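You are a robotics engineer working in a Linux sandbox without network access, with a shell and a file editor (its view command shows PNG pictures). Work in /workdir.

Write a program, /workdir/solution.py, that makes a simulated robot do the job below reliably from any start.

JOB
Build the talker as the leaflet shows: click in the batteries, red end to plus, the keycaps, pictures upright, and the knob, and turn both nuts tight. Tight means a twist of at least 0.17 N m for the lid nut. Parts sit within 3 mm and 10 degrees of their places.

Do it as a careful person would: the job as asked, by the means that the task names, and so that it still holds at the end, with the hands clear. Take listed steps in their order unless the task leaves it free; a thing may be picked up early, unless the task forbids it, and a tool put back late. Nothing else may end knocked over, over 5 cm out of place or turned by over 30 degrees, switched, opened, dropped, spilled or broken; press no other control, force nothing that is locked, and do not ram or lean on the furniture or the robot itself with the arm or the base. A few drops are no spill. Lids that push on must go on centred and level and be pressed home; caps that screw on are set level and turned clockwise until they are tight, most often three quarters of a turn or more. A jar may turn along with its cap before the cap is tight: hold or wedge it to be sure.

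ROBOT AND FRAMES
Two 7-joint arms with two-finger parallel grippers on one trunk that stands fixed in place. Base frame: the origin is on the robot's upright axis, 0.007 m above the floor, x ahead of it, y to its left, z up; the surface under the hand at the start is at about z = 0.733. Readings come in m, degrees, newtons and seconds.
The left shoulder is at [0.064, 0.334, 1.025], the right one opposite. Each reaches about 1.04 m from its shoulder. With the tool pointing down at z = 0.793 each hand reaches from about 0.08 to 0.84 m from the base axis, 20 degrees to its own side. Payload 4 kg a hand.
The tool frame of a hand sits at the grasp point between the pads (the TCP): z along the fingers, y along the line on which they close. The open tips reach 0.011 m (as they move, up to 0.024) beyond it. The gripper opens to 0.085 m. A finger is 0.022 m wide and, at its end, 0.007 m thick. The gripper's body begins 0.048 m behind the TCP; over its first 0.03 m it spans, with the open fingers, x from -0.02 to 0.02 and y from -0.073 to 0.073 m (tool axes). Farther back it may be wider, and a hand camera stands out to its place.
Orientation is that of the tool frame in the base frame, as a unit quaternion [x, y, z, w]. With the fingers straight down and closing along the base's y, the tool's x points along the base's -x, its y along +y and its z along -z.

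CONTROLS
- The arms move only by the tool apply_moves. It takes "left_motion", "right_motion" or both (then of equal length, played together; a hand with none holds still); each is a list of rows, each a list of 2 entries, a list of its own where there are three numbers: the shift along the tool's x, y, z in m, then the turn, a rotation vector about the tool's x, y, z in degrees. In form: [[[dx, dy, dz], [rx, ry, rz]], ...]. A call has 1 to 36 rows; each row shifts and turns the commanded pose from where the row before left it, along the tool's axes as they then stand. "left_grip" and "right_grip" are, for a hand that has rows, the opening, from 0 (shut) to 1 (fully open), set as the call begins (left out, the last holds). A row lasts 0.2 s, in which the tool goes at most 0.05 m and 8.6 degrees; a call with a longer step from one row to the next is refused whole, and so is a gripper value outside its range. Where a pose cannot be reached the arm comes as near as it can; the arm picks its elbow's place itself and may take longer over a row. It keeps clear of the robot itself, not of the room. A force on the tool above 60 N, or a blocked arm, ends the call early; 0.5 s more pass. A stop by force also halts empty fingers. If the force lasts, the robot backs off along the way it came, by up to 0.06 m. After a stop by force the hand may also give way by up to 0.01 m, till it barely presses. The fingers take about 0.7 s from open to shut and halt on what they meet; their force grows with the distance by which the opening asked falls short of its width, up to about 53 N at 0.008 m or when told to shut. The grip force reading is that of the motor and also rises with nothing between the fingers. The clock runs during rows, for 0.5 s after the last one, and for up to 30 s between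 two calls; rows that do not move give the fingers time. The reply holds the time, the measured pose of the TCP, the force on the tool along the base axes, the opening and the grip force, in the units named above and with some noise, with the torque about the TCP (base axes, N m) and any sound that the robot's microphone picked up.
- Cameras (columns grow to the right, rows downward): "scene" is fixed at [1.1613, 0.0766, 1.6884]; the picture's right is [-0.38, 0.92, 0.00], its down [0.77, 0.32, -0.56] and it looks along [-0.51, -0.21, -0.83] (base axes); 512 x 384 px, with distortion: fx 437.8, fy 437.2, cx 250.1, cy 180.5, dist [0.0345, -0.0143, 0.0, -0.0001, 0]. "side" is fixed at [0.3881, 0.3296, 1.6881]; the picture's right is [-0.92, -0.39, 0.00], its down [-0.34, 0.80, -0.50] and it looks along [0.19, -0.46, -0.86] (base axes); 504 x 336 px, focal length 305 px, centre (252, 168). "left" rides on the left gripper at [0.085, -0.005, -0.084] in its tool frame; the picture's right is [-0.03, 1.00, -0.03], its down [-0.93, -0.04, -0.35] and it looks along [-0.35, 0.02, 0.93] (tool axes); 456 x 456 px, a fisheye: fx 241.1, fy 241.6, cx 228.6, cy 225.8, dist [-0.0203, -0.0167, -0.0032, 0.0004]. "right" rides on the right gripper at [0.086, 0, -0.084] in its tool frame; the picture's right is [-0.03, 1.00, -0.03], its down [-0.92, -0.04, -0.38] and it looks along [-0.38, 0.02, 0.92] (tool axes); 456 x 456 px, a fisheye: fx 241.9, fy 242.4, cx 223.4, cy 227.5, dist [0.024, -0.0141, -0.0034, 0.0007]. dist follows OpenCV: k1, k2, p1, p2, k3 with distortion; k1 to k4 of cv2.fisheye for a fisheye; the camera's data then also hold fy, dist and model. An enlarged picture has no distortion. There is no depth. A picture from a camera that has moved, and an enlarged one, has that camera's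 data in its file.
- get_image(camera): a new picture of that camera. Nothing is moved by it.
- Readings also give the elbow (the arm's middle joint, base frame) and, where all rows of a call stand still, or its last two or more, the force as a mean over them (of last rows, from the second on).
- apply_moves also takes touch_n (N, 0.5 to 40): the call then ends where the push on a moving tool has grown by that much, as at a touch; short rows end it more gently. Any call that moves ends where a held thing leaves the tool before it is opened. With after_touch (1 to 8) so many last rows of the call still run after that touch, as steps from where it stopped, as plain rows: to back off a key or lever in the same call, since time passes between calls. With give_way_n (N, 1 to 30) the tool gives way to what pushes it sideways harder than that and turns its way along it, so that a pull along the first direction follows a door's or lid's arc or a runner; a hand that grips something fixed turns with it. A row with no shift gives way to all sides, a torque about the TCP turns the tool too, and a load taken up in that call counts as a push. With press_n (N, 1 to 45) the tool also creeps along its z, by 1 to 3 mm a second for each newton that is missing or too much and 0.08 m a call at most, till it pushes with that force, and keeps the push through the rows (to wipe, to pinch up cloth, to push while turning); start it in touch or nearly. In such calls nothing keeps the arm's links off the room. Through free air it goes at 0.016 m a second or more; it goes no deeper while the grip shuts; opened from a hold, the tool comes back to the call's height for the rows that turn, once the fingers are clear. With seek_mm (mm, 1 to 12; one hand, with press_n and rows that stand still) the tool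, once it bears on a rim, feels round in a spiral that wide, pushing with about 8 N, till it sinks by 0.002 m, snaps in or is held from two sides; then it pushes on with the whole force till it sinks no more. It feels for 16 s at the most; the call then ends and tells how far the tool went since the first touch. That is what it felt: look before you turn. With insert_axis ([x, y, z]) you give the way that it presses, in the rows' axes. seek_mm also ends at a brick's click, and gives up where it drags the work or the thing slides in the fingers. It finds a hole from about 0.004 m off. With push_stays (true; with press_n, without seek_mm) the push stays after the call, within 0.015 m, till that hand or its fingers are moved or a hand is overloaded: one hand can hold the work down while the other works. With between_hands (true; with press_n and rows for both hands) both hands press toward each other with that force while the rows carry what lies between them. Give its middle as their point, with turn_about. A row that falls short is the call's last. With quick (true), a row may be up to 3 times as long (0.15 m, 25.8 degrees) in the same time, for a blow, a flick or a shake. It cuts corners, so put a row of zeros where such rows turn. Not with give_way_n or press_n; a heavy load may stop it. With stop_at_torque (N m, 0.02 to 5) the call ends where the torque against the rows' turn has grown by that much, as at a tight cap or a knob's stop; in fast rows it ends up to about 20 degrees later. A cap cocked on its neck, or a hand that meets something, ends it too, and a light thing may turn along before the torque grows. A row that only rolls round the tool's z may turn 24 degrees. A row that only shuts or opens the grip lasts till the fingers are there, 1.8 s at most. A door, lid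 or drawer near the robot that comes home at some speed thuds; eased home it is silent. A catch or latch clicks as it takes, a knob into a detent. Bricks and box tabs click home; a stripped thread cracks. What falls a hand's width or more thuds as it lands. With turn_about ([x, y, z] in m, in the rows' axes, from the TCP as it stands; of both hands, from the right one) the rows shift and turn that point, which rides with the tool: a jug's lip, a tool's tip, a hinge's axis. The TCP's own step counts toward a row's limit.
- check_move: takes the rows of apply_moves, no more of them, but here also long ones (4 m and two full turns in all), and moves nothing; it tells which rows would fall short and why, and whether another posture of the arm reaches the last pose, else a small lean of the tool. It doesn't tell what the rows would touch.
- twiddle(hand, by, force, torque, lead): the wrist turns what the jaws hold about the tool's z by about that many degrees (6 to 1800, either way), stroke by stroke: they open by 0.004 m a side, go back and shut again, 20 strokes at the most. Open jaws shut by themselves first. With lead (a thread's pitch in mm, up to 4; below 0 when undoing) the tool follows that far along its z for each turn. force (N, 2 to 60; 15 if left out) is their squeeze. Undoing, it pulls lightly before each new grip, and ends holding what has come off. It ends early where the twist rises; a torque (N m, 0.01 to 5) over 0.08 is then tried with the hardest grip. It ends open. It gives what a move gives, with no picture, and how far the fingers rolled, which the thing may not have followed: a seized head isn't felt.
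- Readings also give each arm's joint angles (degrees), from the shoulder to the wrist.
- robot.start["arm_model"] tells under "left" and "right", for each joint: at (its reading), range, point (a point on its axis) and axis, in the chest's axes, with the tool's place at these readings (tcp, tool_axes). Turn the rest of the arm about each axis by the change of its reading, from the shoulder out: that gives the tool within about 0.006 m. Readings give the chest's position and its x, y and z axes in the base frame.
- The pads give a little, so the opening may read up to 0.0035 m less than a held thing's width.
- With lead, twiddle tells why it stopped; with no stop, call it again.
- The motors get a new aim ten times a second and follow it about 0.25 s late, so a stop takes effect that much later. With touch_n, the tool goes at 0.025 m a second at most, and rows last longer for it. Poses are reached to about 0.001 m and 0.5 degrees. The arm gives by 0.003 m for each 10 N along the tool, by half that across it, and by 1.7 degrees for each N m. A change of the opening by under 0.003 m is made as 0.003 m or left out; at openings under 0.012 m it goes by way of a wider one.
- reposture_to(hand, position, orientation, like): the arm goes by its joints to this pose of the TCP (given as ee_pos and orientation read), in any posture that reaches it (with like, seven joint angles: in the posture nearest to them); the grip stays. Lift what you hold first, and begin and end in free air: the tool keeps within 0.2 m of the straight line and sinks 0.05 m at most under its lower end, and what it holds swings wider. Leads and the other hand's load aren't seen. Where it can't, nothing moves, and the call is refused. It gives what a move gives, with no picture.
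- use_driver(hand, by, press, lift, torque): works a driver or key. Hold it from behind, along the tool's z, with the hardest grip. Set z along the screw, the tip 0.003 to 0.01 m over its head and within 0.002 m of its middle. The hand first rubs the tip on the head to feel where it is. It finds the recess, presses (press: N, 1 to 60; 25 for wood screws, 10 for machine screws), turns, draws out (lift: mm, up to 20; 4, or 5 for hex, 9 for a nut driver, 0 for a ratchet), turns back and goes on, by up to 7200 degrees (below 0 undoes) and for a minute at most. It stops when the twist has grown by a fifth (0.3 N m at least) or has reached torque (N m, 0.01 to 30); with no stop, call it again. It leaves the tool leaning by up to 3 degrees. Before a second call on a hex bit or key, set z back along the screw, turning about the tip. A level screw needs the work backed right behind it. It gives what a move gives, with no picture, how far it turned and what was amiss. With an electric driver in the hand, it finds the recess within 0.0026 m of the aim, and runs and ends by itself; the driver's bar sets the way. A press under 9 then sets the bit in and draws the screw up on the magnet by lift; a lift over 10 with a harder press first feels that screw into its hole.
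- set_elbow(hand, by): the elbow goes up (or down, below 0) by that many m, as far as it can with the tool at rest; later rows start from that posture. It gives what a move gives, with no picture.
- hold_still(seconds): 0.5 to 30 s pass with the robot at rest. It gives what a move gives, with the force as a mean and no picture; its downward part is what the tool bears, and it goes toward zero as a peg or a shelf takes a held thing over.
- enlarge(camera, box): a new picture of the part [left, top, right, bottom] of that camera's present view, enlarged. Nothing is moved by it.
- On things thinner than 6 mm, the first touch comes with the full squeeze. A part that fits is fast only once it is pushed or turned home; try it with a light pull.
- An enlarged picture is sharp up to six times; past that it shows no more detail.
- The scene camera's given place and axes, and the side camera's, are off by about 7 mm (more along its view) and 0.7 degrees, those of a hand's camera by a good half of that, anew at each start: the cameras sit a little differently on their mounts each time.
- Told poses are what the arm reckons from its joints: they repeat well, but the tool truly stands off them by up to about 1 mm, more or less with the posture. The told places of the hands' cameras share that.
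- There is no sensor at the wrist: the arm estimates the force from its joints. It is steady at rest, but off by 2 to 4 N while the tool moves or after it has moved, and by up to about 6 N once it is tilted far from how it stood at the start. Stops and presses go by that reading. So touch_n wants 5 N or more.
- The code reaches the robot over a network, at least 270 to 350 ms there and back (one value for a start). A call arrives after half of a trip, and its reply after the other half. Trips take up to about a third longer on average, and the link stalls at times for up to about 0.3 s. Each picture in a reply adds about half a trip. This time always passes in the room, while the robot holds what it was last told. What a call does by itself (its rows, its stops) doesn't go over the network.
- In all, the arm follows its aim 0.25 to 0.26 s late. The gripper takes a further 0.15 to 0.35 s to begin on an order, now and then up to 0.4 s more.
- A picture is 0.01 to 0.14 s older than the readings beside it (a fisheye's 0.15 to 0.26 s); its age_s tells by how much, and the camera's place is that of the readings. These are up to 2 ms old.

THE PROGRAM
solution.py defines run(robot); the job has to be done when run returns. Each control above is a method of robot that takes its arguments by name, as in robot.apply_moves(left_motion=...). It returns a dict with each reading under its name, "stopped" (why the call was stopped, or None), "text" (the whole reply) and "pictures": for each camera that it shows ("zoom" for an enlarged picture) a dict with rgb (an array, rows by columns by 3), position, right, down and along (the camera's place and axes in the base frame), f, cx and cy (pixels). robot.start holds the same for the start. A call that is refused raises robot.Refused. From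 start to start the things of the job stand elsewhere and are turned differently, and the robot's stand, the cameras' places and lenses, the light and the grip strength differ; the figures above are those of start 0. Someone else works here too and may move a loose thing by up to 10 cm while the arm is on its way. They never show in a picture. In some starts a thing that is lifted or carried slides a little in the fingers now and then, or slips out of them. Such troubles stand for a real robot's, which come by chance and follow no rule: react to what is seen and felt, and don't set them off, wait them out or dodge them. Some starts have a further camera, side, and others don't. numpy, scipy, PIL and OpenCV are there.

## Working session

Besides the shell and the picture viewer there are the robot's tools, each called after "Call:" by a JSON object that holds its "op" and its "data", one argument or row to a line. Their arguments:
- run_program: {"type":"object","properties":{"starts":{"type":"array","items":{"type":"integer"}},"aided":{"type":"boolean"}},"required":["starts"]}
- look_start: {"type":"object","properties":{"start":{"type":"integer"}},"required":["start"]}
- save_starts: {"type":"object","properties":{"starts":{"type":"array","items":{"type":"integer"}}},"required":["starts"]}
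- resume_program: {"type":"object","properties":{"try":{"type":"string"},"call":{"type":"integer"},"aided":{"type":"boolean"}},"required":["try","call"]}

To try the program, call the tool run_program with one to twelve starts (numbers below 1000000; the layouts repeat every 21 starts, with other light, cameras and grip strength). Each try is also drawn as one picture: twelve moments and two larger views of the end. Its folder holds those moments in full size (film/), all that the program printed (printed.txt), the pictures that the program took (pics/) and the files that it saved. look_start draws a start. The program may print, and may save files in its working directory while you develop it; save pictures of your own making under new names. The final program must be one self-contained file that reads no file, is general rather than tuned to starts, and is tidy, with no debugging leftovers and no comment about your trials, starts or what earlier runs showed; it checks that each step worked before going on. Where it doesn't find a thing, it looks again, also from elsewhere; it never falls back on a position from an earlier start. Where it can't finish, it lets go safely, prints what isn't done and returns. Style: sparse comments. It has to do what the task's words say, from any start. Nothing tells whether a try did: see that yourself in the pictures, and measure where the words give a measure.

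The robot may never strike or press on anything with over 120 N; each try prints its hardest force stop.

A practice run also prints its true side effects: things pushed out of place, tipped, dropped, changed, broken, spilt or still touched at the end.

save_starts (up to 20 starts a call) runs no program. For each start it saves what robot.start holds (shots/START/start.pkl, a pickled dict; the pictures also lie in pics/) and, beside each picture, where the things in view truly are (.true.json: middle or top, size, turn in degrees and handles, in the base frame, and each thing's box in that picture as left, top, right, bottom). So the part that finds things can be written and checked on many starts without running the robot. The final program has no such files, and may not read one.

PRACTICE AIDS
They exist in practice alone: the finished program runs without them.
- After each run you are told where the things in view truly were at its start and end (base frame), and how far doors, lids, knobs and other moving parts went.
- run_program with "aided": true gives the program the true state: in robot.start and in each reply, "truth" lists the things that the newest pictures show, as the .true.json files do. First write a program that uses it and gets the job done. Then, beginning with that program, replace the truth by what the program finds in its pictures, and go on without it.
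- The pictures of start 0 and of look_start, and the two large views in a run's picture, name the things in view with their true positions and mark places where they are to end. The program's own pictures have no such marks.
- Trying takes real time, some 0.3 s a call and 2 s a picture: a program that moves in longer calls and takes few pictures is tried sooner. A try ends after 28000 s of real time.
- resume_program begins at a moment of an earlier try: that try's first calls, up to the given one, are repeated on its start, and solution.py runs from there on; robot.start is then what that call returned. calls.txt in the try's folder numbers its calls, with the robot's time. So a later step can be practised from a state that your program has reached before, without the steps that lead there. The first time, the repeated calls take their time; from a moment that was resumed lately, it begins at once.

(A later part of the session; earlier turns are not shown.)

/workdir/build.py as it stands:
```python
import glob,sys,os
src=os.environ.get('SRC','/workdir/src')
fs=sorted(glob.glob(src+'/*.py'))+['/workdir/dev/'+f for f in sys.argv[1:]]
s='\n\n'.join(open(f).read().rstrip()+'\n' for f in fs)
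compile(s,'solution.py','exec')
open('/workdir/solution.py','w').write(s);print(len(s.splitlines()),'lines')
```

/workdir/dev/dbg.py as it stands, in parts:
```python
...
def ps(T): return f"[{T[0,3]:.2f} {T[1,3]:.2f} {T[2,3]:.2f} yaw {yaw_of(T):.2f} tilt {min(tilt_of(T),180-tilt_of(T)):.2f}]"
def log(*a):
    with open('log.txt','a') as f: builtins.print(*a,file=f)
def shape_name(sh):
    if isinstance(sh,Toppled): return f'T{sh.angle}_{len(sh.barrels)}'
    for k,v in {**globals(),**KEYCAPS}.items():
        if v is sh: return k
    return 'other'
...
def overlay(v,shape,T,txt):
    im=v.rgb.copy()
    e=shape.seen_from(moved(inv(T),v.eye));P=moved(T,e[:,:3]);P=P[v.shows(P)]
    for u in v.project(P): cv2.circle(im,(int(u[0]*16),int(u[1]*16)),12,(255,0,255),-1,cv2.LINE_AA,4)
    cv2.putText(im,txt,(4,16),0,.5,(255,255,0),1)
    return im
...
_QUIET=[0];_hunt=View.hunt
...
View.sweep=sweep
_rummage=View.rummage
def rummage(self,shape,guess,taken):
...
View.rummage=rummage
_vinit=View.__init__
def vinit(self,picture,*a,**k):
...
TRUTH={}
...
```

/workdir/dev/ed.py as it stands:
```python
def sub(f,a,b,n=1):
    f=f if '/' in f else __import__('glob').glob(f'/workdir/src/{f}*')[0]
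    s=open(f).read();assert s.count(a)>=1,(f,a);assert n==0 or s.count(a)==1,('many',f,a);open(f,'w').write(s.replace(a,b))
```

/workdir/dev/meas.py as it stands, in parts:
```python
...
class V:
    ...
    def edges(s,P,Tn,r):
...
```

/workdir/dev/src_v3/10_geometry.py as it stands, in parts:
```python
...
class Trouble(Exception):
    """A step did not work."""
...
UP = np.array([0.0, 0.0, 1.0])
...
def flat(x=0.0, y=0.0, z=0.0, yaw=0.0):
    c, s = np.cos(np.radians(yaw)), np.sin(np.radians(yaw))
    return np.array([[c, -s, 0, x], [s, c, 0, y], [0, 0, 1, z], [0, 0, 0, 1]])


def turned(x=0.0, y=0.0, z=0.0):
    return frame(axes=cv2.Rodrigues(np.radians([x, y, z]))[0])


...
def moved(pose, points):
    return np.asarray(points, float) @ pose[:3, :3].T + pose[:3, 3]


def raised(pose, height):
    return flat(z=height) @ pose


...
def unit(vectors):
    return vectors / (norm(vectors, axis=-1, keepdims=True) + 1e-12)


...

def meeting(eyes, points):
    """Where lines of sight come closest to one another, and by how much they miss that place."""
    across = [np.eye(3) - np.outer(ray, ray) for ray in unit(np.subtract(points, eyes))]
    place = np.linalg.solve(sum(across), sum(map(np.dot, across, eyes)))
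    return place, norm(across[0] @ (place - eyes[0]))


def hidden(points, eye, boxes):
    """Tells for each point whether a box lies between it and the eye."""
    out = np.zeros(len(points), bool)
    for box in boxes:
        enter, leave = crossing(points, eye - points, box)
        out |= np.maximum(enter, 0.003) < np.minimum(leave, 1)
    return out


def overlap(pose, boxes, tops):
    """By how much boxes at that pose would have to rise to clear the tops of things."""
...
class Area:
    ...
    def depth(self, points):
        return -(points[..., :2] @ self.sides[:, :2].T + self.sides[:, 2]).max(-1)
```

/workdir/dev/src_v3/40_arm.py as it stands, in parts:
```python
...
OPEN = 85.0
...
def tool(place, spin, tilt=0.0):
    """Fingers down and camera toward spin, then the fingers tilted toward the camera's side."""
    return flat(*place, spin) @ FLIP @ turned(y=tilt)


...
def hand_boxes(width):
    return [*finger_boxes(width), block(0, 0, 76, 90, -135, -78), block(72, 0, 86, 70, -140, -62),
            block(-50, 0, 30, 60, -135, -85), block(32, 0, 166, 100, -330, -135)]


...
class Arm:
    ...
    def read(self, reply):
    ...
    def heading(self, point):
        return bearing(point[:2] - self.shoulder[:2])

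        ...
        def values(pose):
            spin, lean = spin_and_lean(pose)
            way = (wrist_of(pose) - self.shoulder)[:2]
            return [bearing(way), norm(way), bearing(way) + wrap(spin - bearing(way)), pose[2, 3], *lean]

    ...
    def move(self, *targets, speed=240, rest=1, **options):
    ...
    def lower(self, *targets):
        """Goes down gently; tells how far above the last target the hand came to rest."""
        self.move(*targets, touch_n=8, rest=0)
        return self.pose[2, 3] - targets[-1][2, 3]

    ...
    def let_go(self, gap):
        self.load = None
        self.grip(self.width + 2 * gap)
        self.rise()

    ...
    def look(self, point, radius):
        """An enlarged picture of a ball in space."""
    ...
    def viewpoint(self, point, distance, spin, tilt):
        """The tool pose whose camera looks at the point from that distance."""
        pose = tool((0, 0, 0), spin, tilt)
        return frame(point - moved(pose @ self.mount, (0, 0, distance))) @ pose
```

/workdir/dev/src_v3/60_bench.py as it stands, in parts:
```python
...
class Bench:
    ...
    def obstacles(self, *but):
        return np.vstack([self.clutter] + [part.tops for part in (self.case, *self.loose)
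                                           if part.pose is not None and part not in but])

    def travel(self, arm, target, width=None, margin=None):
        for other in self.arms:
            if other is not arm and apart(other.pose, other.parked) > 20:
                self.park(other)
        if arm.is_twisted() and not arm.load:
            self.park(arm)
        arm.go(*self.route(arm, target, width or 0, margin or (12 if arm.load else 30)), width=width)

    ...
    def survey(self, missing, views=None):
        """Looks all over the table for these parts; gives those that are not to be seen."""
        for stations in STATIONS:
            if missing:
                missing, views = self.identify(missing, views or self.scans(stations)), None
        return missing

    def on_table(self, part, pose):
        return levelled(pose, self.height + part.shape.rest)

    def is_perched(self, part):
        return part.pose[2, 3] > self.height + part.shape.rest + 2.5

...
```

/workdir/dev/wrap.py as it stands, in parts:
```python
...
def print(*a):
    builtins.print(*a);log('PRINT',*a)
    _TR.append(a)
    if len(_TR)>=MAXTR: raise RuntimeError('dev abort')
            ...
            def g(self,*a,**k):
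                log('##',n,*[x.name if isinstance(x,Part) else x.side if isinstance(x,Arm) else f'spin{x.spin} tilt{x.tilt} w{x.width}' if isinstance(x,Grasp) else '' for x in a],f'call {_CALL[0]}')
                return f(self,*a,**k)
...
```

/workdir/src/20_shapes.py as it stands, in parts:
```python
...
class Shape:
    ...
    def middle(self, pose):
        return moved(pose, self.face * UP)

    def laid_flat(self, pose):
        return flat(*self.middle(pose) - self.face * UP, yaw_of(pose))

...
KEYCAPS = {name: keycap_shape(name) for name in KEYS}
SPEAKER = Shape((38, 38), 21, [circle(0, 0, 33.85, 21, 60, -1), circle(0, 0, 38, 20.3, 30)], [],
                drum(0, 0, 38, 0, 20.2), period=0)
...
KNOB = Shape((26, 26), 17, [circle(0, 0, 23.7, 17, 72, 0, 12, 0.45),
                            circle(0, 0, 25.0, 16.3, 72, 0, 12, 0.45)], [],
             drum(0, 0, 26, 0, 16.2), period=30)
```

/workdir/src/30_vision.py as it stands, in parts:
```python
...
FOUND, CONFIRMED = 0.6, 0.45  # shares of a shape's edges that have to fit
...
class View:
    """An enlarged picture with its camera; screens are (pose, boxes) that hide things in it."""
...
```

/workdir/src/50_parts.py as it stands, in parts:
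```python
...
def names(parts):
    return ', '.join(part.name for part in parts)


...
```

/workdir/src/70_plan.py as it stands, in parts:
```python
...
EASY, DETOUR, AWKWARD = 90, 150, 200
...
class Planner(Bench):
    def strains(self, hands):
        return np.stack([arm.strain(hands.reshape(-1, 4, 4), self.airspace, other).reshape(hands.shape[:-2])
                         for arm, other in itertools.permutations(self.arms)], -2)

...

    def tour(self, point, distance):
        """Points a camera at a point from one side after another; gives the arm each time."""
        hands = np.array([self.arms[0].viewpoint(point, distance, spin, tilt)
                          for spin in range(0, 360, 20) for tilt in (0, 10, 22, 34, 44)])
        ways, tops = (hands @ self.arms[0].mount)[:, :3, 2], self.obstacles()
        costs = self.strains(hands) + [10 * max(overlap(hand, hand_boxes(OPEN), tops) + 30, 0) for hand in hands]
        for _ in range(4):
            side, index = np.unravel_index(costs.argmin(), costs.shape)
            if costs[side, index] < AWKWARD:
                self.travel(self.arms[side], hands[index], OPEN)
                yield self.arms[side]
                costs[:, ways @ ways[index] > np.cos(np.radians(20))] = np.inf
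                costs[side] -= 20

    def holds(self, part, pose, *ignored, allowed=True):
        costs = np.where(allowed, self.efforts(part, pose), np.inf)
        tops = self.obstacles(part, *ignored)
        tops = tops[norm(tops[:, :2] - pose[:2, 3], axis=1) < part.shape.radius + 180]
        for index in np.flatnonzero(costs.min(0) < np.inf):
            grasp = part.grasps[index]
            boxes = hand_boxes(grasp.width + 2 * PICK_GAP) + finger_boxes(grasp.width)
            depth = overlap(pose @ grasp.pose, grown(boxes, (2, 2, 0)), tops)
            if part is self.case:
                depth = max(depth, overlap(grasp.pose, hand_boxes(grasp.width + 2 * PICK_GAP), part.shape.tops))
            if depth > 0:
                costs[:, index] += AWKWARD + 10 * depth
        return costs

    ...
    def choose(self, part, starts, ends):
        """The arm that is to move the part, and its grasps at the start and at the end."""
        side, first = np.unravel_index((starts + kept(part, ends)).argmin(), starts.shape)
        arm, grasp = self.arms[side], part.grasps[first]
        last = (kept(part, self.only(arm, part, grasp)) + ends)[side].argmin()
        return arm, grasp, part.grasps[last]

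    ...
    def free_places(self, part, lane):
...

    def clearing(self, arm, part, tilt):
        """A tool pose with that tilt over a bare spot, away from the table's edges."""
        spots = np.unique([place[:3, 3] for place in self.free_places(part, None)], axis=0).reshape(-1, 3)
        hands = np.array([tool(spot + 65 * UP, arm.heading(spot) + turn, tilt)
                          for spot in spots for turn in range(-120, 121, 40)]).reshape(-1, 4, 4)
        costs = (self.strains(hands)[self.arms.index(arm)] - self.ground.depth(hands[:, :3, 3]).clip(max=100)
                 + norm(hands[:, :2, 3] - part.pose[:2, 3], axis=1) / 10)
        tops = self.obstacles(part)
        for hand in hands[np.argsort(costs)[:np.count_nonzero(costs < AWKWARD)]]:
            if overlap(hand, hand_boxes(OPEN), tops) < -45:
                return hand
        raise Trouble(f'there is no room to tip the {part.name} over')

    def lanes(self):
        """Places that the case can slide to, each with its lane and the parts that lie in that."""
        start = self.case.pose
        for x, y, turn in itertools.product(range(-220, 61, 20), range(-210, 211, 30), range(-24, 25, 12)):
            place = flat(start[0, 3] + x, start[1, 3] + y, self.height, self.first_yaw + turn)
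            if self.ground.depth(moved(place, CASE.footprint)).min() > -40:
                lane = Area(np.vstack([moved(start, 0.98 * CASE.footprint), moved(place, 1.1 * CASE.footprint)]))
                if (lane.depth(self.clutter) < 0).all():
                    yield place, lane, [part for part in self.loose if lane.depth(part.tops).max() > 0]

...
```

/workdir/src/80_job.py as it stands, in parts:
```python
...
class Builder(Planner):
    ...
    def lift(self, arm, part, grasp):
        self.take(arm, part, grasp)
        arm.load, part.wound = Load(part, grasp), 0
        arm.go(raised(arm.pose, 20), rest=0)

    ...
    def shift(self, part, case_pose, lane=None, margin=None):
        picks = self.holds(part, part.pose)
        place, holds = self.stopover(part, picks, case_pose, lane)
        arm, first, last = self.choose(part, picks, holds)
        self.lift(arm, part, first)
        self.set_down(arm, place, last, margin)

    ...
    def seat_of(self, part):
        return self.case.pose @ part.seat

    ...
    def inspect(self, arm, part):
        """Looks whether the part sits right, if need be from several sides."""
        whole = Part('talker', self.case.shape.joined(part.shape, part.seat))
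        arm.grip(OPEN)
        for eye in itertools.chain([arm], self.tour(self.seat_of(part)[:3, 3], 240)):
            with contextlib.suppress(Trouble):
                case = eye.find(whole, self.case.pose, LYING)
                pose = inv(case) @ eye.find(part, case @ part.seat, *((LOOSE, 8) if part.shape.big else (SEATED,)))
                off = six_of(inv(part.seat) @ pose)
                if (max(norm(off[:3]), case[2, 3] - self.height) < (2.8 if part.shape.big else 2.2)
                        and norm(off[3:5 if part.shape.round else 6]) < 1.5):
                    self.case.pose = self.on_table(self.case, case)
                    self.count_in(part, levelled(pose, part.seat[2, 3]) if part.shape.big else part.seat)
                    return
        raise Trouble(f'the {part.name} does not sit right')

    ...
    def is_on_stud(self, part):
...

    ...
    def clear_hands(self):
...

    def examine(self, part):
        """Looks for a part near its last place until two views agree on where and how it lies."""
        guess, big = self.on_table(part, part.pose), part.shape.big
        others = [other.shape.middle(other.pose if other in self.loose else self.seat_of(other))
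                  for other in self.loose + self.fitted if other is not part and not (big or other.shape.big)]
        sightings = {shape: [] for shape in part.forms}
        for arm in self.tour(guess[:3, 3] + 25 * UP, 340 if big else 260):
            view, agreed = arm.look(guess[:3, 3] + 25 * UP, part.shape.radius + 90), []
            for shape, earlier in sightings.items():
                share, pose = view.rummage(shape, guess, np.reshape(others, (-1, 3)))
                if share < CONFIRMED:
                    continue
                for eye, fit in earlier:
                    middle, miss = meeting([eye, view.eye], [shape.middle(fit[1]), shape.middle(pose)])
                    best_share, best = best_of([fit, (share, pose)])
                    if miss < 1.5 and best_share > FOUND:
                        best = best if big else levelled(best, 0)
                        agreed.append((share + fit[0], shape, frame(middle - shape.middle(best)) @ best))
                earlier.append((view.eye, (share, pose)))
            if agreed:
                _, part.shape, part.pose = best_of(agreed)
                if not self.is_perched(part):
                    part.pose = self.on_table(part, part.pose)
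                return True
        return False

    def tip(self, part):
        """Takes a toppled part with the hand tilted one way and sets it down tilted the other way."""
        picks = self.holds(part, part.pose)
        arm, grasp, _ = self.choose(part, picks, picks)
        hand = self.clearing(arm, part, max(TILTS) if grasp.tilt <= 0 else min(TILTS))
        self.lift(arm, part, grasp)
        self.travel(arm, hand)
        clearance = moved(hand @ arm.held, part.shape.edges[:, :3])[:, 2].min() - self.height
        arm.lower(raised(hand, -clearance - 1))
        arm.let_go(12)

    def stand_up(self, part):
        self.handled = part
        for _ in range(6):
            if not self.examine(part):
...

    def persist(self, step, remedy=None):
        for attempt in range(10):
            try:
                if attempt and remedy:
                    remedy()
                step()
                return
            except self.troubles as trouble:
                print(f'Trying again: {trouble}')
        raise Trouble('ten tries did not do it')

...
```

View /workdir/runs/046_start103/film.png

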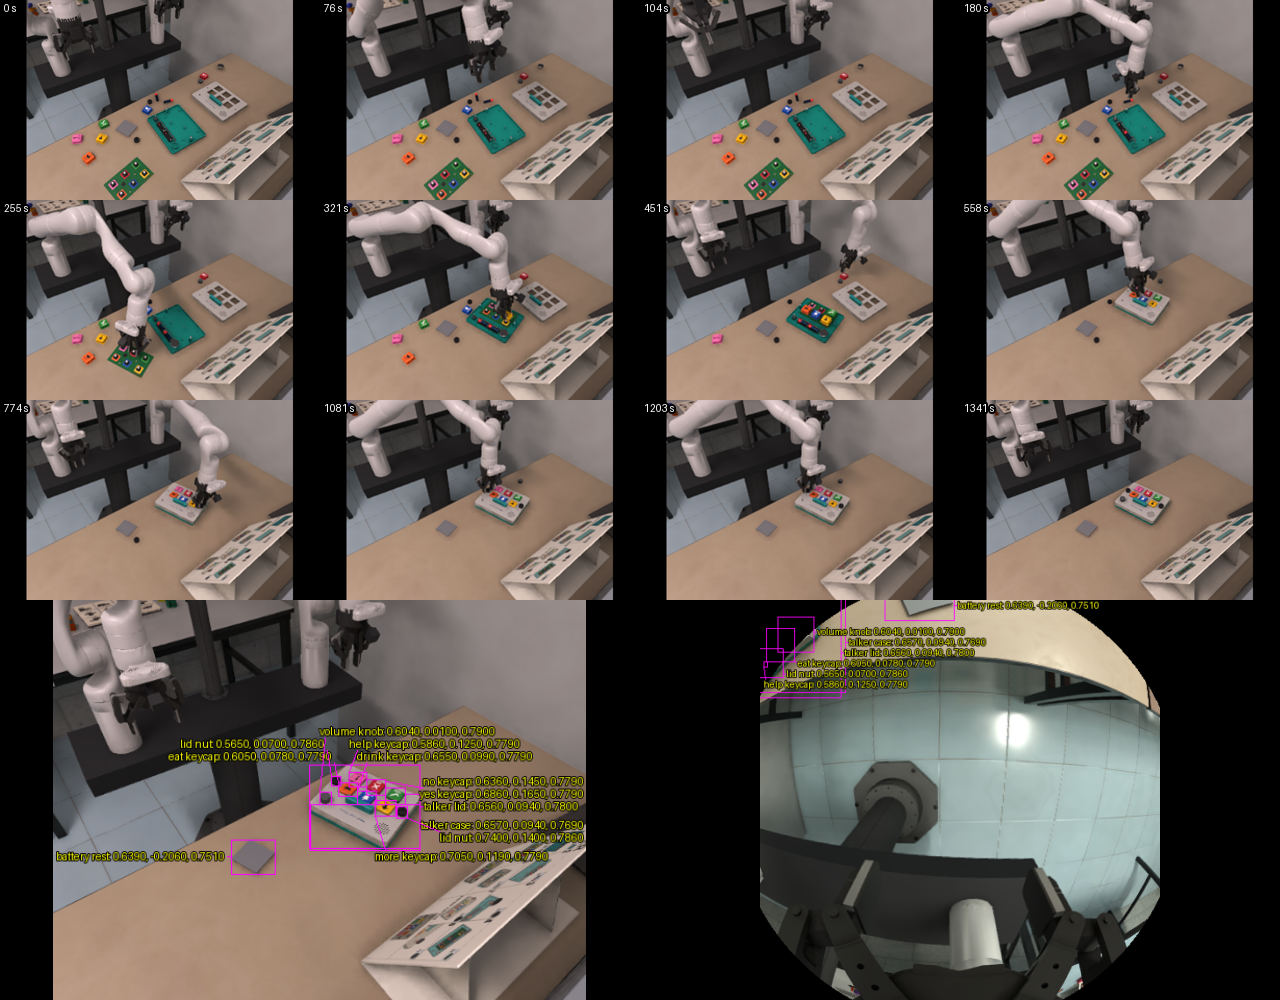

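View /tmp/m1.png

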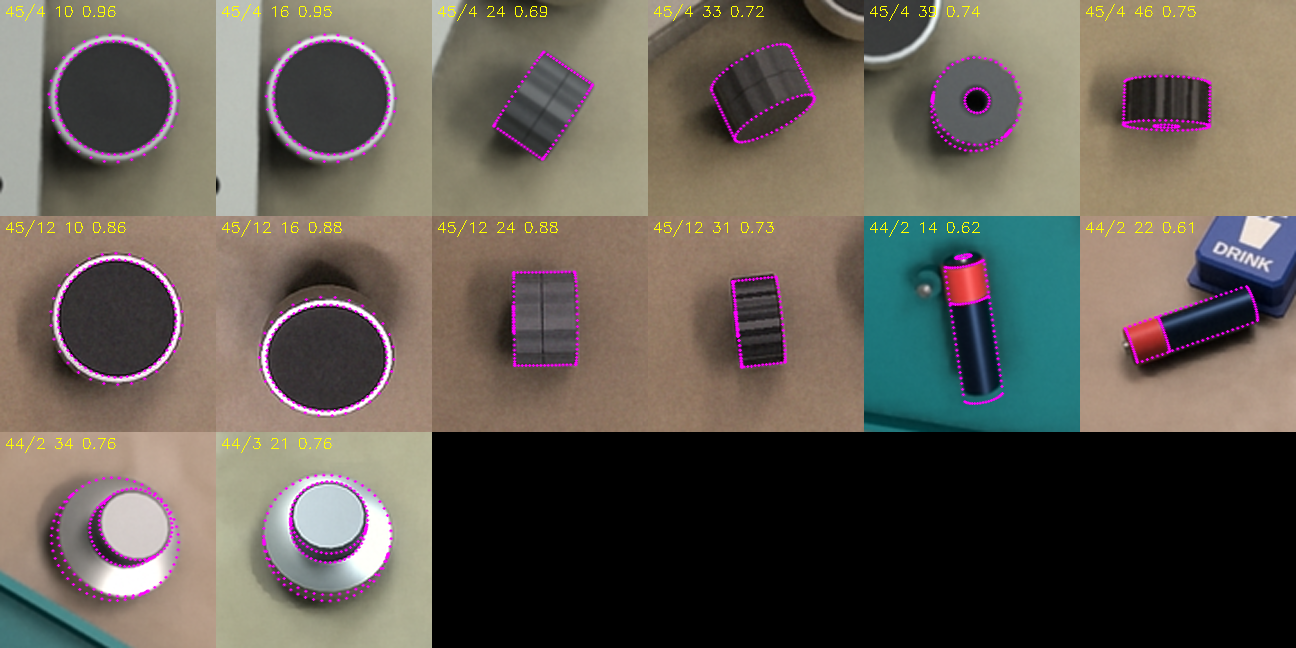

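```bash
cd /workdir/dev && cat ed.py load.py lg.sh sm.sh && cat > /tmp/e1.py <<'E'
import sys;sys.path.insert(0,'/workdir/dev')
from ed import sub
import re
s=open('/workdir/src/80_job.py').read()
a=s.index('    def examine(self, part):');b=s.index('    def persist(self')
s=s[:a]+'''    def examine(self, part):
        """Looks from several sides for a part near its last place, however it may lie."""
        guess, big = self.on_table(part, part.pose), part.shape.big
        point = guess[:3, 3] + 25 * UP
        views = [arm.look(point, part.shape.radius + 90) for arm in self.tour(point, 340 if big else 260, 3)]
        others = [other.shape.middle(other.pose if other in self.loose else self.seat_of(other))
                  for other in self.loose + self.fitted if other is not part and not (big or other.shape.big)]
        needed, found = CONFIRMED + 0.05, False
        for shape in part.forms if len(views) > 1 else ():
            share, pose = find_fallen(views, shape, guess, np.reshape(others, (-1, 3)))
            if share > needed:
                part.shape, part.pose, needed, found = shape, pose, share, True
        if not self.is_perched(part):
            part.pose = self.on_table(part, part.shape.laid_flat(part.pose))
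        return found

    def tip(self, part):
        """Takes a toppled part with the hand tilted one way and sets it down tilted the other way."""
        picks = self.holds(part, part.pose)
        arm, grasp, _ = self.choose(part, picks, picks)
        hand = self.clearing(arm, part, 60 if grasp.tilt <= 0 else -38)
        self.lift(arm, part, grasp)
        self.travel(arm, hand)
        clearance = moved(hand @ arm.held, part.shape.edges[:, :3])[:, 2].min() - self.height
        arm.lower(raised(hand, -clearance - 1))
        arm.let_go(12)

    def stand_up(self, part):
        self.handled = part
        for _ in range(8):
            if not self.examine(part):
                break
            if not part.toppled:
                return
            self.tip(part)
        raise Trouble(f'the {part.name} has toppled over')

    def recover(self):
        """Empties the hands, finds everything anew, and stands what has fallen on the bare table."""
        self.clear_hands()
        part = self.handled
        found = part in self.loose and self.examine(part)
        missing = self.survey([other for other in (self.case, *self.loose) if not (found and other is part)])
        for other in self.loose:
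            if other.toppled and other not in missing:
                self.stand_up(other)
        if found and self.is_perched(part) and not self.is_on_stud(part):
            self.shift(part, self.case.pose, margin=30)
        if part in missing or self.loose[0] in missing:
            raise Trouble(f'not to be seen: {names(missing)}')

'''+s[b:]
open('/workdir/src/80_job.py','w').write(s)

s=open('/workdir/src/10_geometry.py').read()
a=s.index('def meeting(');b=s.index('def hidden(')
open('/workdir/src/10_geometry.py','w').write(s[:a]+s[b:])

s=open('/workdir/src/70_plan.py').read()
a=s.index('    def tour(');b=s.index('    def holds(')
s=s[:a]+'''    def tour(self, point, distance, count):
        """Points a camera at a point from one side after another; gives the arm each time."""
        hands = np.array([self.arms[0].viewpoint(point - (short, 0, 0), distance, spin, tilt) for short in (0, 110)
                          for spin in range(0, 360, 20) for tilt in (0, 10, 22, 34, 44)])
        cameras, tops = hands @ self.arms[0].mount, self.obstacles()
        ways = unit(point - cameras[:, :3, 3])
        costs = (self.strains(hands) + 150 * norm(ways - cameras[:, :3, 2], axis=1)
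                 + [10 * max(overlap(hand, hand_boxes(OPEN), tops) + 30, 0) for hand in hands])
        for _ in range(count):
            side, index = np.unravel_index(costs.argmin(), costs.shape)
            if costs[side, index] < AWKWARD:
                self.travel(self.arms[side], hands[index], OPEN)
                yield self.arms[side]
                costs[:, ways @ ways[index] > np.cos(np.radians(20))] = np.inf
                costs[side] -= 20

'''+s[b:]
a=s.index('    def clearing(');b=s.index('    def lanes(')
s=s[:a]+'''    def clearing(self, arm, part, tilt):
        """A tool pose with that tilt over a bare spot, away from other things and the table's edges."""
        spots = np.unique([place[:3, 3] for place in self.free_places(part, None)], axis=0).reshape(-1, 3)
        tips = np.array([tool(spot + 55 * UP, arm.heading(spot) + turn, tilt)
                         for spot in spots for turn in range(-120, 121, 30)]).reshape(-1, 4, 4)
        hands, spots, tops = tips @ flat(z=-20), tips[:, :2, 3], self.obstacles(part)
        room = np.minimum(KDTree(tops[:, :2]).query(spots)[0], self.ground.depth(spots)).clip(max=80)
        costs = self.strains(hands)[self.arms.index(arm)] + norm(spots - part.pose[:2, 3], axis=1) / 10 - 3 * room
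        for hand in hands[np.argsort(costs)[:np.count_nonzero(costs < EASY)]]:
            if overlap(hand, hand_boxes(OPEN), tops) < -50:
                return hand
        raise Trouble(f'there is no room to tip the {part.name} over')

'''+s[b:]
open('/workdir/src/70_plan.py','w').write(s)
sub('80',"self.tour(self.seat_of(part)[:3, 3], 240)","self.tour(self.seat_of(part)[:3, 3], 240, 4)")

s=open('/workdir/dev/dbg.py').read()
a=s.index('_rummage=View.rummage');b=s.index('_vinit=View')
s=s[:a]+'''_ff=find_fallen
def find_fallen(views,shape,guess,taken):
    t=time.time();_QUIET[0]=1;q,T=_ff(views,shape,guess,taken);_QUIET[0]=0
    _N[0]+=1;n=shape_name(shape)
    key={'CELL':'battery','NUT':'nut','KNOB':'knob','SPEAKER':'speaker','LID':'talker lid','BOARD':'board'}.get(n,n+' keycap')
    if n[0]=='T': key=_KEY[0]
    _KEY[0]=key
    tr=[(np.round(np.array(t['centre'])*1e3),t['yaw'],t.get('tilt')) for k,v in TRUTH.items() if key in k and 'rest' not in k for t in v]
    tr=sorted(tr,key=lambda t:norm(t[0][:2]-guess[:2,3]))[:1]
    log(f'   rum{_N[0]} {n} v{len(views)} q={q:.2f}',ps(T),'guess',guess[:3,3].round(),'truth',*(tr[0] if tr else ()),f'{time.time()-t:.0f}s')
    cv2.imwrite(f'rum{_N[0]:03d}_{n}.jpg',np.hstack([overlay(v,shape,T,f'{_N[0]} {n} {q:.2f}') for v in views])[...,::-1],[1,92])
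    with open('rums.pkl','ab') as f: pickle.dump(dict(n=_N[0],shape=n,views=[dict(call=v.call,fix=inv(v.told)@v.pose,screens=v.screens) for v in views],guess=guess,taken=taken,q=q,T=T,truth=tr),f)
    return q,T
_KEY=['']
'''+s[b:]
open('/workdir/dev/dbg.py','w').write(s)
E
python3 /tmp/e1.py
cat > topple.py <<'E'
# ---- dev only: topples parts on purpose
def _build(self):
    self.persist(self.calibrate);self.persist(self.take_stock)
    for part in [self.loose[i] for i in WHICH]:
        try:
            up=part.shape;self.handled=part
            def first():
                picks=self.holds(part,part.pose,allowed=np.array([g.tilt in(-29,50) for g in part.grasps]))
                arm,grasp,_=self.choose(part,picks,picks)
                hand=self.clearing(arm,part,62 if grasp.tilt<=0 else -40)
                self.lift(arm,part,grasp);self.travel(arm,hand)
                if up is SPEAKER or up in KEYCAPS.values():
                    arm.move(raised(hand@turned(y=(35 if up is SPEAKER else 24)*(1 if grasp.tilt<=0 else -1)),15))
                else: arm.lower(raised(hand,-50))
                arm.let_go(12)
            self.persist(first,self.recover)
            ok=self.examine(part)
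            print(part.name,'toppled',ok,getattr(part.shape,'angle',0),tr(part))
            if part.toppled and part.shape.angle!=180 and up is KNOB:
                part.pose=part.pose@flat(yaw=180);self.tip(part)
            self.stand_up(part);print(part.name,'stood up',tr(part))
        except Trouble as t:
            print('TROUBLE',t,tr(part));self.clear_hands()
def tr(part): return [(t['centre'],t['yaw'],t.get('tilt')) for k,v in TRUTH.items() if part.name in k for t in v]
Builder.build=_build;MAXTR=40;WHICH=(2,4,-1,-2)
E
cd /workdir && python3 build.py dbg.py wrap.py topple.py
```

```text
def sub(f,a,b,n=1):
    f=f if '/' in f else __import__('glob').glob(f'/workdir/src/{f}*')[0]
    s=open(f).read();assert s.count(a)>=1,(f,a);assert n==0 or s.count(a)==1,('many',f,a);open(f,'w').write(s.replace(a,b))
import glob,os
_d=os.path.dirname(os.path.abspath(__file__))
for _f in sorted(glob.glob(_d+'/../src/*.py')): exec(compile(open(_f).read(),_f,'exec'))
import pickle,time
np.set_printoptions(suppress=True,precision=2,linewidth=200)
def save(f,im): cv2.imwrite(f,im[...,::-1])
def overlay(v,shape,T,s=1,txt=''):
    im=cv2.resize(v.rgb,None,fx=s,fy=s,interpolation=cv2.INTER_CUBIC)
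    if shape is not None:
        e=shape.seen_from(moved(inv(T),v.eye));P=moved(T,e[:,:3]);P=P[v.shows(P)]
        for u in (v.project(P)+.5)*s-.5: cv2.circle(im,(int(u[0]*16),int(u[1]*16)),14,(255,0,255),-1,cv2.LINE_AA,4)
    cv2.putText(im,txt,(4,16),0,.5,(255,255,0),1)
    return im
def sheet(ims,cols,f='/tmp/m.png'):
    H=max(i.shape[0] for i in ims);W=max(i.shape[1] for i in ims)
    M=np.zeros(((len(ims)+cols-1)//cols*H,min(cols,len(ims))*W,3),np.uint8)
    for k,i in enumerate(ims): M[k//cols*H:k//cols*H+i.shape[0],k%cols*W:k%cols*W+i.shape[1]]=i
    save(f,M)
def ps(T): return f"[{T[0,3]:.2f} {T[1,3]:.2f} {T[2,3]:.2f} yaw {yaw_of(T):.2f} tilt {tilt_of(T):.2f}]"
import json
SH={'CASE':CASE,'LID':LID,'BOARD':BOARD,'CELL':CELL,'SPEAKER':SPEAKER,'NUT':NUT,'KNOB':KNOB,**KEYCAPS}
def rundir(n):
    n=str(n).split('/');return glob.glob(f'/workdir/runs/{int(n[0]):03d}_start'+(n[1] if n[1:] else '*'))[0]
def picture(n,call,cam='zoom'):
    if n==10: call=[int(l.split()[0]) for l in open(rundir(n)+'/calls.txt') if 'enlarge' in l].index(call)
    b=sorted(glob.glob(f'{rundir(n)}/pics/*_{cam}.png'),key=lambda f:int(f.split('/')[-1].split('_')[0]))[call][:-4]
    p=json.load(open(b+'.json'));p['rgb']=cv2.imread(b+'.png')[...,::-1].copy();return p
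def fits(n):
    out={}
    with open(rundir(n)+'/fits.pkl','rb') as f:
        while True:
            try: d=pickle.load(f)
            except EOFError: return out
            d['run']=n;out[d['n']]=d
def view_of(d): return View(picture(d['run'],d['call']),d['fix'],d['screens'])
def scan_of(d,k):
    p=pickle.load(open(f'{d}/scan{k}.pkl','rb'));T=p['told']
    return View(dict(rgb=cv2.imread(f'{d}/scan{k}.png')[...,::-1].copy(),right=T[:3,0],down=T[:3,1],along=T[:3,2],position=T[:3,3]/1e3,f=p['f'],cx=p['c'][0],cy=p['c'][1]),p['fix'],p['screens'])
class Dummy:
    Refused=KeyError
    def __init__(s): s.start=pickle.load(open('/workdir/shots/0/start.pkl','rb'))
    def get_image(s,camera): return s.start
NM={'case':'talker case','lid':'talker lid','board':'switch board','nut':'lid nut','knob':'volume knob'}
def draw_map(B,txt='',k=0.4):
    im=np.full((int(780*k),int(1600*k),3),255,np.uint8)
    def put(P,c):
        u=((800-P[:,1])*k).astype(int);v=((1100-P[:,0])*k).astype(int);m=(u>=0)&(v>=0)&(u<im.shape[1])&(v<im.shape[0]);im[v[m],u[m]]=c
    put(B.clutter[B.clutter[:,2]>B.height+20],(255,150,150));put(B.clutter[B.clutter[:,2]<B.height+20],(0,0,0))
    for p in [B.case,*B.loose]: put(p.tops,(0,0,255))
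    cv2.putText(im,txt,(4,16),0,.6,(0,0,0),1);im[-1]=0;im[:,-1]=0
    return im
def rums(n):
    out={}
    with open(rundir(n)+'/rums.pkl','rb') as f:
        while True:
            try: d=pickle.load(f)
            except EOFError: return out
            d['run']=n;out[d['n']]=d
def crop(v,P,h):
    import copy
    v=copy.copy(v);c=(v.project(np.array(P,float)).astype(int)-h).clip(0)
    v.rgb=v.rgb[c[1]:c[1]+2*h,c[0]:c[0]+2*h];v.centre=v.centre-c;return v
#!/bin/bash
sed -e 's/ j3,7 [-0-9. ]*/ /' -e 's/apply \([rl]\) /\1 /' -e 's/motion=//' -e 's/insert_axis=[^]]*]//' -e 's/ ([0-9]*)//' -e 's/ M \[[^]]*\]//' -e 's/\([0-9]\.[0-9]\)[0-9] /\1 /g' -e 's/\([0-9]\.[0-9]\)[0-9]\]/\1]/g' -e 's/ yaw / y/' -e 's/ tilt / t/' -e 's/,//g' -e 's/  */ /g' /workdir/runs/$1_start$2/log.txt | sed -e "s/{'stopped': \"stopped in row \([0-9]*\)[^\"]*as was asked[^\"]*\" 'stopped[^\"]*\"[^\"]*\"/{STOP\1/" -e "s/'stopped': \"stopped in row \([0-9]*\)[^\"]*as was asked[^\"]*\"/STOP\1/" | cut -c1-220
#!/bin/bash
# summary of odd things in runs
for d in /workdir/runs/$1_start${2:-*}; do echo "== $(basename $d)"; python3 - <<PY
import re,glob
ctx=''
for l in open('$d/log.txt'):
    l=l.strip()
    if l.startswith('## '): ctx=l[3:]
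    m=re.search(r'q=([\d.]+)',l);o=None
    if l.startswith('PRINT'): o=l[:170]
    elif l.startswith(('## slide','## push','## right','## retr')): o=' '
    elif 'seek' in l: o='seek '+l[l.find('{'):][30:110]
    elif 'repos' in l and 'calib' not in ctx: o=l[:40]
    elif "'heard'" in l and 'snap' not in l: o=l[l.find("'heard"):][:50]
    elif l.startswith('rum'): o=re.sub(' +',' ',l)
    elif 'touch_n=40' in l: o='push '+('snap' if 'snap' in l else 'NO SNAP')
    elif 'blocked' in l or 'reach' in l: o=l[:12]+l[l.find('{'):][:110]
    elif m and not l.startswith('hunt') and 'calib' not in ctx:
        d=[float(x) for x in l[l.rfind('[')+1:-1].split()]
        if float(m[1])<.55 or (l.startswith('gauge') and max(map(abs,d))>2.6) or (not ctx.startswith('take') and max(map(abs,d[:3]))>3.5): o=re.sub(' +',' ',l[:l.find('[')]+l[l.rfind('d ['):])
    if o: print(' ',ctx,'|',o)
PY
done
1851 lines
```

Call:
{"op": "run_program", "data": {
  "starts": [4,12],
  "aided": true
}}

```text
start 4: the program ran to its end; ended at 2161 s after 1074 calls; force stops 0; side effects: none; picture: runs/047_start4/film.png
truly, at the start (base frame, m): talker case middle [0.722, -0.085, 0.767], turned -84.0 degrees; speaker middle [0.57, 0.204, 0.756], turned 50.0 degrees; switch board middle [0.877, -0.355, 0.755], turned 61.0 degrees; talker lid middle [0.765, 0.241, 0.765], turned -106.0 degrees; battery middle [0.562, -0.031, 0.753], turned -90.0 degrees; battery middle [0.856, -0.213, 0.753], turned 120.0 degrees; more keycap middle [0.707, -0.26, 0.754], turned -177.0 degrees; drink keycap middle [0.773, -0.233, 0.754], turned 155.0 degrees; eat keycap middle [0.801, 0.433, 0.754], turned 25.0 degrees; yes keycap middle [0.703, -0.346, 0.754], turned -38.0 degrees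; no keycap middle [0.588, -0.37, 0.754], turned -16.0 degrees; help keycap middle [0.742, -0.439, 0.754], turned 107.0 degrees; lid nut middle [0.596, 0.111, 0.752], turned -8.0 degrees; lid nut middle [0.727, -0.54, 0.752], turned -105.0 degrees; volume knob middle [0.554, 0.292, 0.754], turned -71.0 degrees; battery rest middle [0.605, -0.273, 0.75], turned -80.0 degrees
truly, at the end (base frame, m): talker case middle [0.722, -0.085, 0.767], turned -84.0 degrees; speaker middle [0.613, 0.214, 0.756], turned 128.0 degrees; switch board middle [0.877, -0.355, 0.755], turned 61.0 degrees; talker lid middle [0.765, 0.241, 0.765], turned -106.0 degrees; battery middle [0.562, -0.031, 0.753], turned -90.0 degrees; battery middle [0.856, -0.213, 0.753], turned 120.0 degrees; more keycap middle [0.707, -0.26, 0.754], turned -177.0 degrees; drink keycap middle [0.773, -0.233, 0.754], turned 155.0 degrees; eat keycap middle [0.801, 0.433, 0.754], turned 25.0 degrees; yes keycap middle [0.703, -0.346, 0.754], turned -38.0 degrees; no keycap middle [0.588, -0.37, 0.754], turned -16.0 degrees; help keycap middle [0.742, -0.439, 0.754], turned 107.0 degrees; lid nut middle [0.621, 0.061, 0.752], turned 5.0 degrees; lid nut middle [0.727, -0.54, 0.752], turned -105.0 degrees; volume knob middle [0.554, 0.292, 0.754], turned -71.0 degrees; battery rest middle [0.605, -0.273, 0.75], turned -80.0 degrees
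speaker toppled True 0 [([0.613, 0.214, 0.756], 128.0, 0)]
speaker stood up [([0.613, 0.214, 0.756], 128.0, 0)]
Trying again: there is no room to tip the more keycap over
Trying again: there is no room to tip the more keycap over
Trying again: there is no room to tip the more keycap over
Trying again: there is no room to tip the more keycap over
Trying again: there is no room to tip the more keycap over
Trying again: there is no room to tip the more keycap over
Trying again: there is no room to tip the more keycap over
Trying again: there is no room to tip the more keycap over
Trying again: there is no room to tip the more keycap over
Trying again: there is no room to tip the more keycap over
TROUBLE ten tries did not do it [([0.707, -0.26, 0.754], -177.0, 0)]
Trying again: there is no room to tip the knob over
Trying again: there is no room to tip the knob over
Trying again: there is no room to tip the knob over
Trying again: there is no room to tip the knob over
Trying again: there is no room to tip the knob over
Trying again: there is no room to tip the knob over
Trying again: there is no room to tip the knob over
Trying again: there is no room to tip the knob over
Trying again: there is no room to tip the knob over
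Trying again: there is no room to tip the knob over
TROUBLE ten tries did not do it [([0.554, 0.292, 0.754], -71.0, 0)]
Trying again: there is no room to tip the nut over
Trying again: there is no room to tip the nut over
Trying again: there is no room to tip the nut over
Trying again: there is no room to tip the nut over
Trying again: there is no room to tip the nut over
Trying again: there is no room to tip the nut over
Trying again: there is no room to tip the nut over
Trying again: there is no room to tip the nut over
Trying again: there is no room to tip the nut over
Trying again: there is no room to tip the nut over
TROUBLE ten tries did not do it [([0.621, 0.061, 0.752], 5.0, 0), ([0.727, -0.54, 0.752], -105.0, 0)]
The talker is built.

start 12: the program ran to its end; ended at 1717 s after 1012 calls; force stops 0; side effects: none; picture: runs/047_start12/film.png
truly, at the start (base frame, m): talker case middle [0.691, -0.031, 0.76], turned -100.0 degrees; speaker middle [0.657, -0.293, 0.749], turned -24.0 degrees; switch board middle [0.924, -0.343, 0.748], turned 161.0 degrees; talker lid middle [0.716, 0.286, 0.758], turned -88.0 degrees; battery middle [0.783, -0.195, 0.746], turned 56.0 degrees; battery middle [0.592, -0.402, 0.746], turned 97.0 degrees; more keycap middle [0.511, 0.317, 0.747], turned 84.0 degrees; drink keycap middle [0.522, -0.178, 0.747], turned 12.0 degrees; eat keycap middle [0.561, 0.024, 0.747], turned -94.0 degrees; yes keycap middle [0.563, -0.33, 0.747], turned 152.0 degrees; no keycap middle [0.562, 0.159, 0.747], turned 80.0 degrees; help keycap middle [0.535, -0.053, 0.747], turned -153.0 degrees; lid nut middle [0.722, -0.24, 0.745], turned -115.0 degrees; lid nut middle [0.758, -0.476, 0.745], turned -84.0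 degrees; volume knob middle [0.693, 0.432, 0.747], turned 115.0 degrees; battery rest middle [0.617, -0.201, 0.743], turned -71.0 degrees
truly, at the end (base frame, m): talker case middle [0.691, -0.031, 0.76], turned -100.0 degrees; speaker middle [0.683, -0.27, 0.753], turned 157.0 degrees; switch board middle [0.924, -0.343, 0.748], turned 161.0 degrees; talker lid middle [0.716, 0.286, 0.758], turned -88.0 degrees; battery middle [0.783, -0.195, 0.746], turned 56.0 degrees; battery middle [0.592, -0.402, 0.746], turned 97.0 degrees; more keycap middle [0.511, 0.317, 0.747], turned 84.0 degrees; drink keycap middle [0.522, -0.178, 0.747], turned 12.0 degrees; eat keycap middle [0.561, 0.024, 0.747], turned -94.0 degrees; yes keycap middle [0.563, -0.33, 0.747], turned 152.0 degrees; no keycap middle [0.562, 0.159, 0.747], turned 80.0 degrees; help keycap middle [0.535, -0.053, 0.747], turned -153.0 degrees; lid nut middle [0.697, -0.309, 0.745], turned -41.0 degrees; lid nut middle [0.758, -0.476, 0.745], turned -84.0 degrees; volume knob middle [0.844, -0.199, 0.752], turned -94.0 degrees; battery rest middle [0.617, -0.201, 0.743], turned -71.0 degrees
speaker toppled False 0 [([0.701, -0.26, 0.753], 179.0, 54)]
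TROUBLE the speaker has toppled over [([0.701, -0.26, 0.753], 179.0, 54)]
Trying again: there is no room to tip the more keycap over
Trying again: there is no room to tip the more keycap over
Trying again: there is no room to tip the more keycap over
Trying again: there is no room to tip the more keycap over
Trying again: there is no room to tip the more keycap over
Trying again: there is no room to tip the more keycap over
Trying again: there is no room to tip the more keycap over
Trying again: there is no room to tip the more keycap over
Trying again: there is no room to tip the more keycap over
Trying again: there is no room to tip the more keycap over
TROUBLE ten tries did not do it [([0.511, 0.317, 0.747], 84.0, 0)]
knob toppled True 90 [([0.844, -0.199, 0.752], -94.0, 90)]
TROUBLE the right hand did not arrive: None [([0.844, -0.199, 0.752], -94.0, 90)]
nut toppled True 90 [([0.782, -0.304, 0.751], 32.0, 90), ([0.758, -0.476, 0.745], -84.0, 0)]
TROUBLE the fingers missed the nut [([0.697, -0.309, 0.745], -41.0, 180), ([0.758, -0.476, 0.745], -84.0, 0)]
The talker is built.
```

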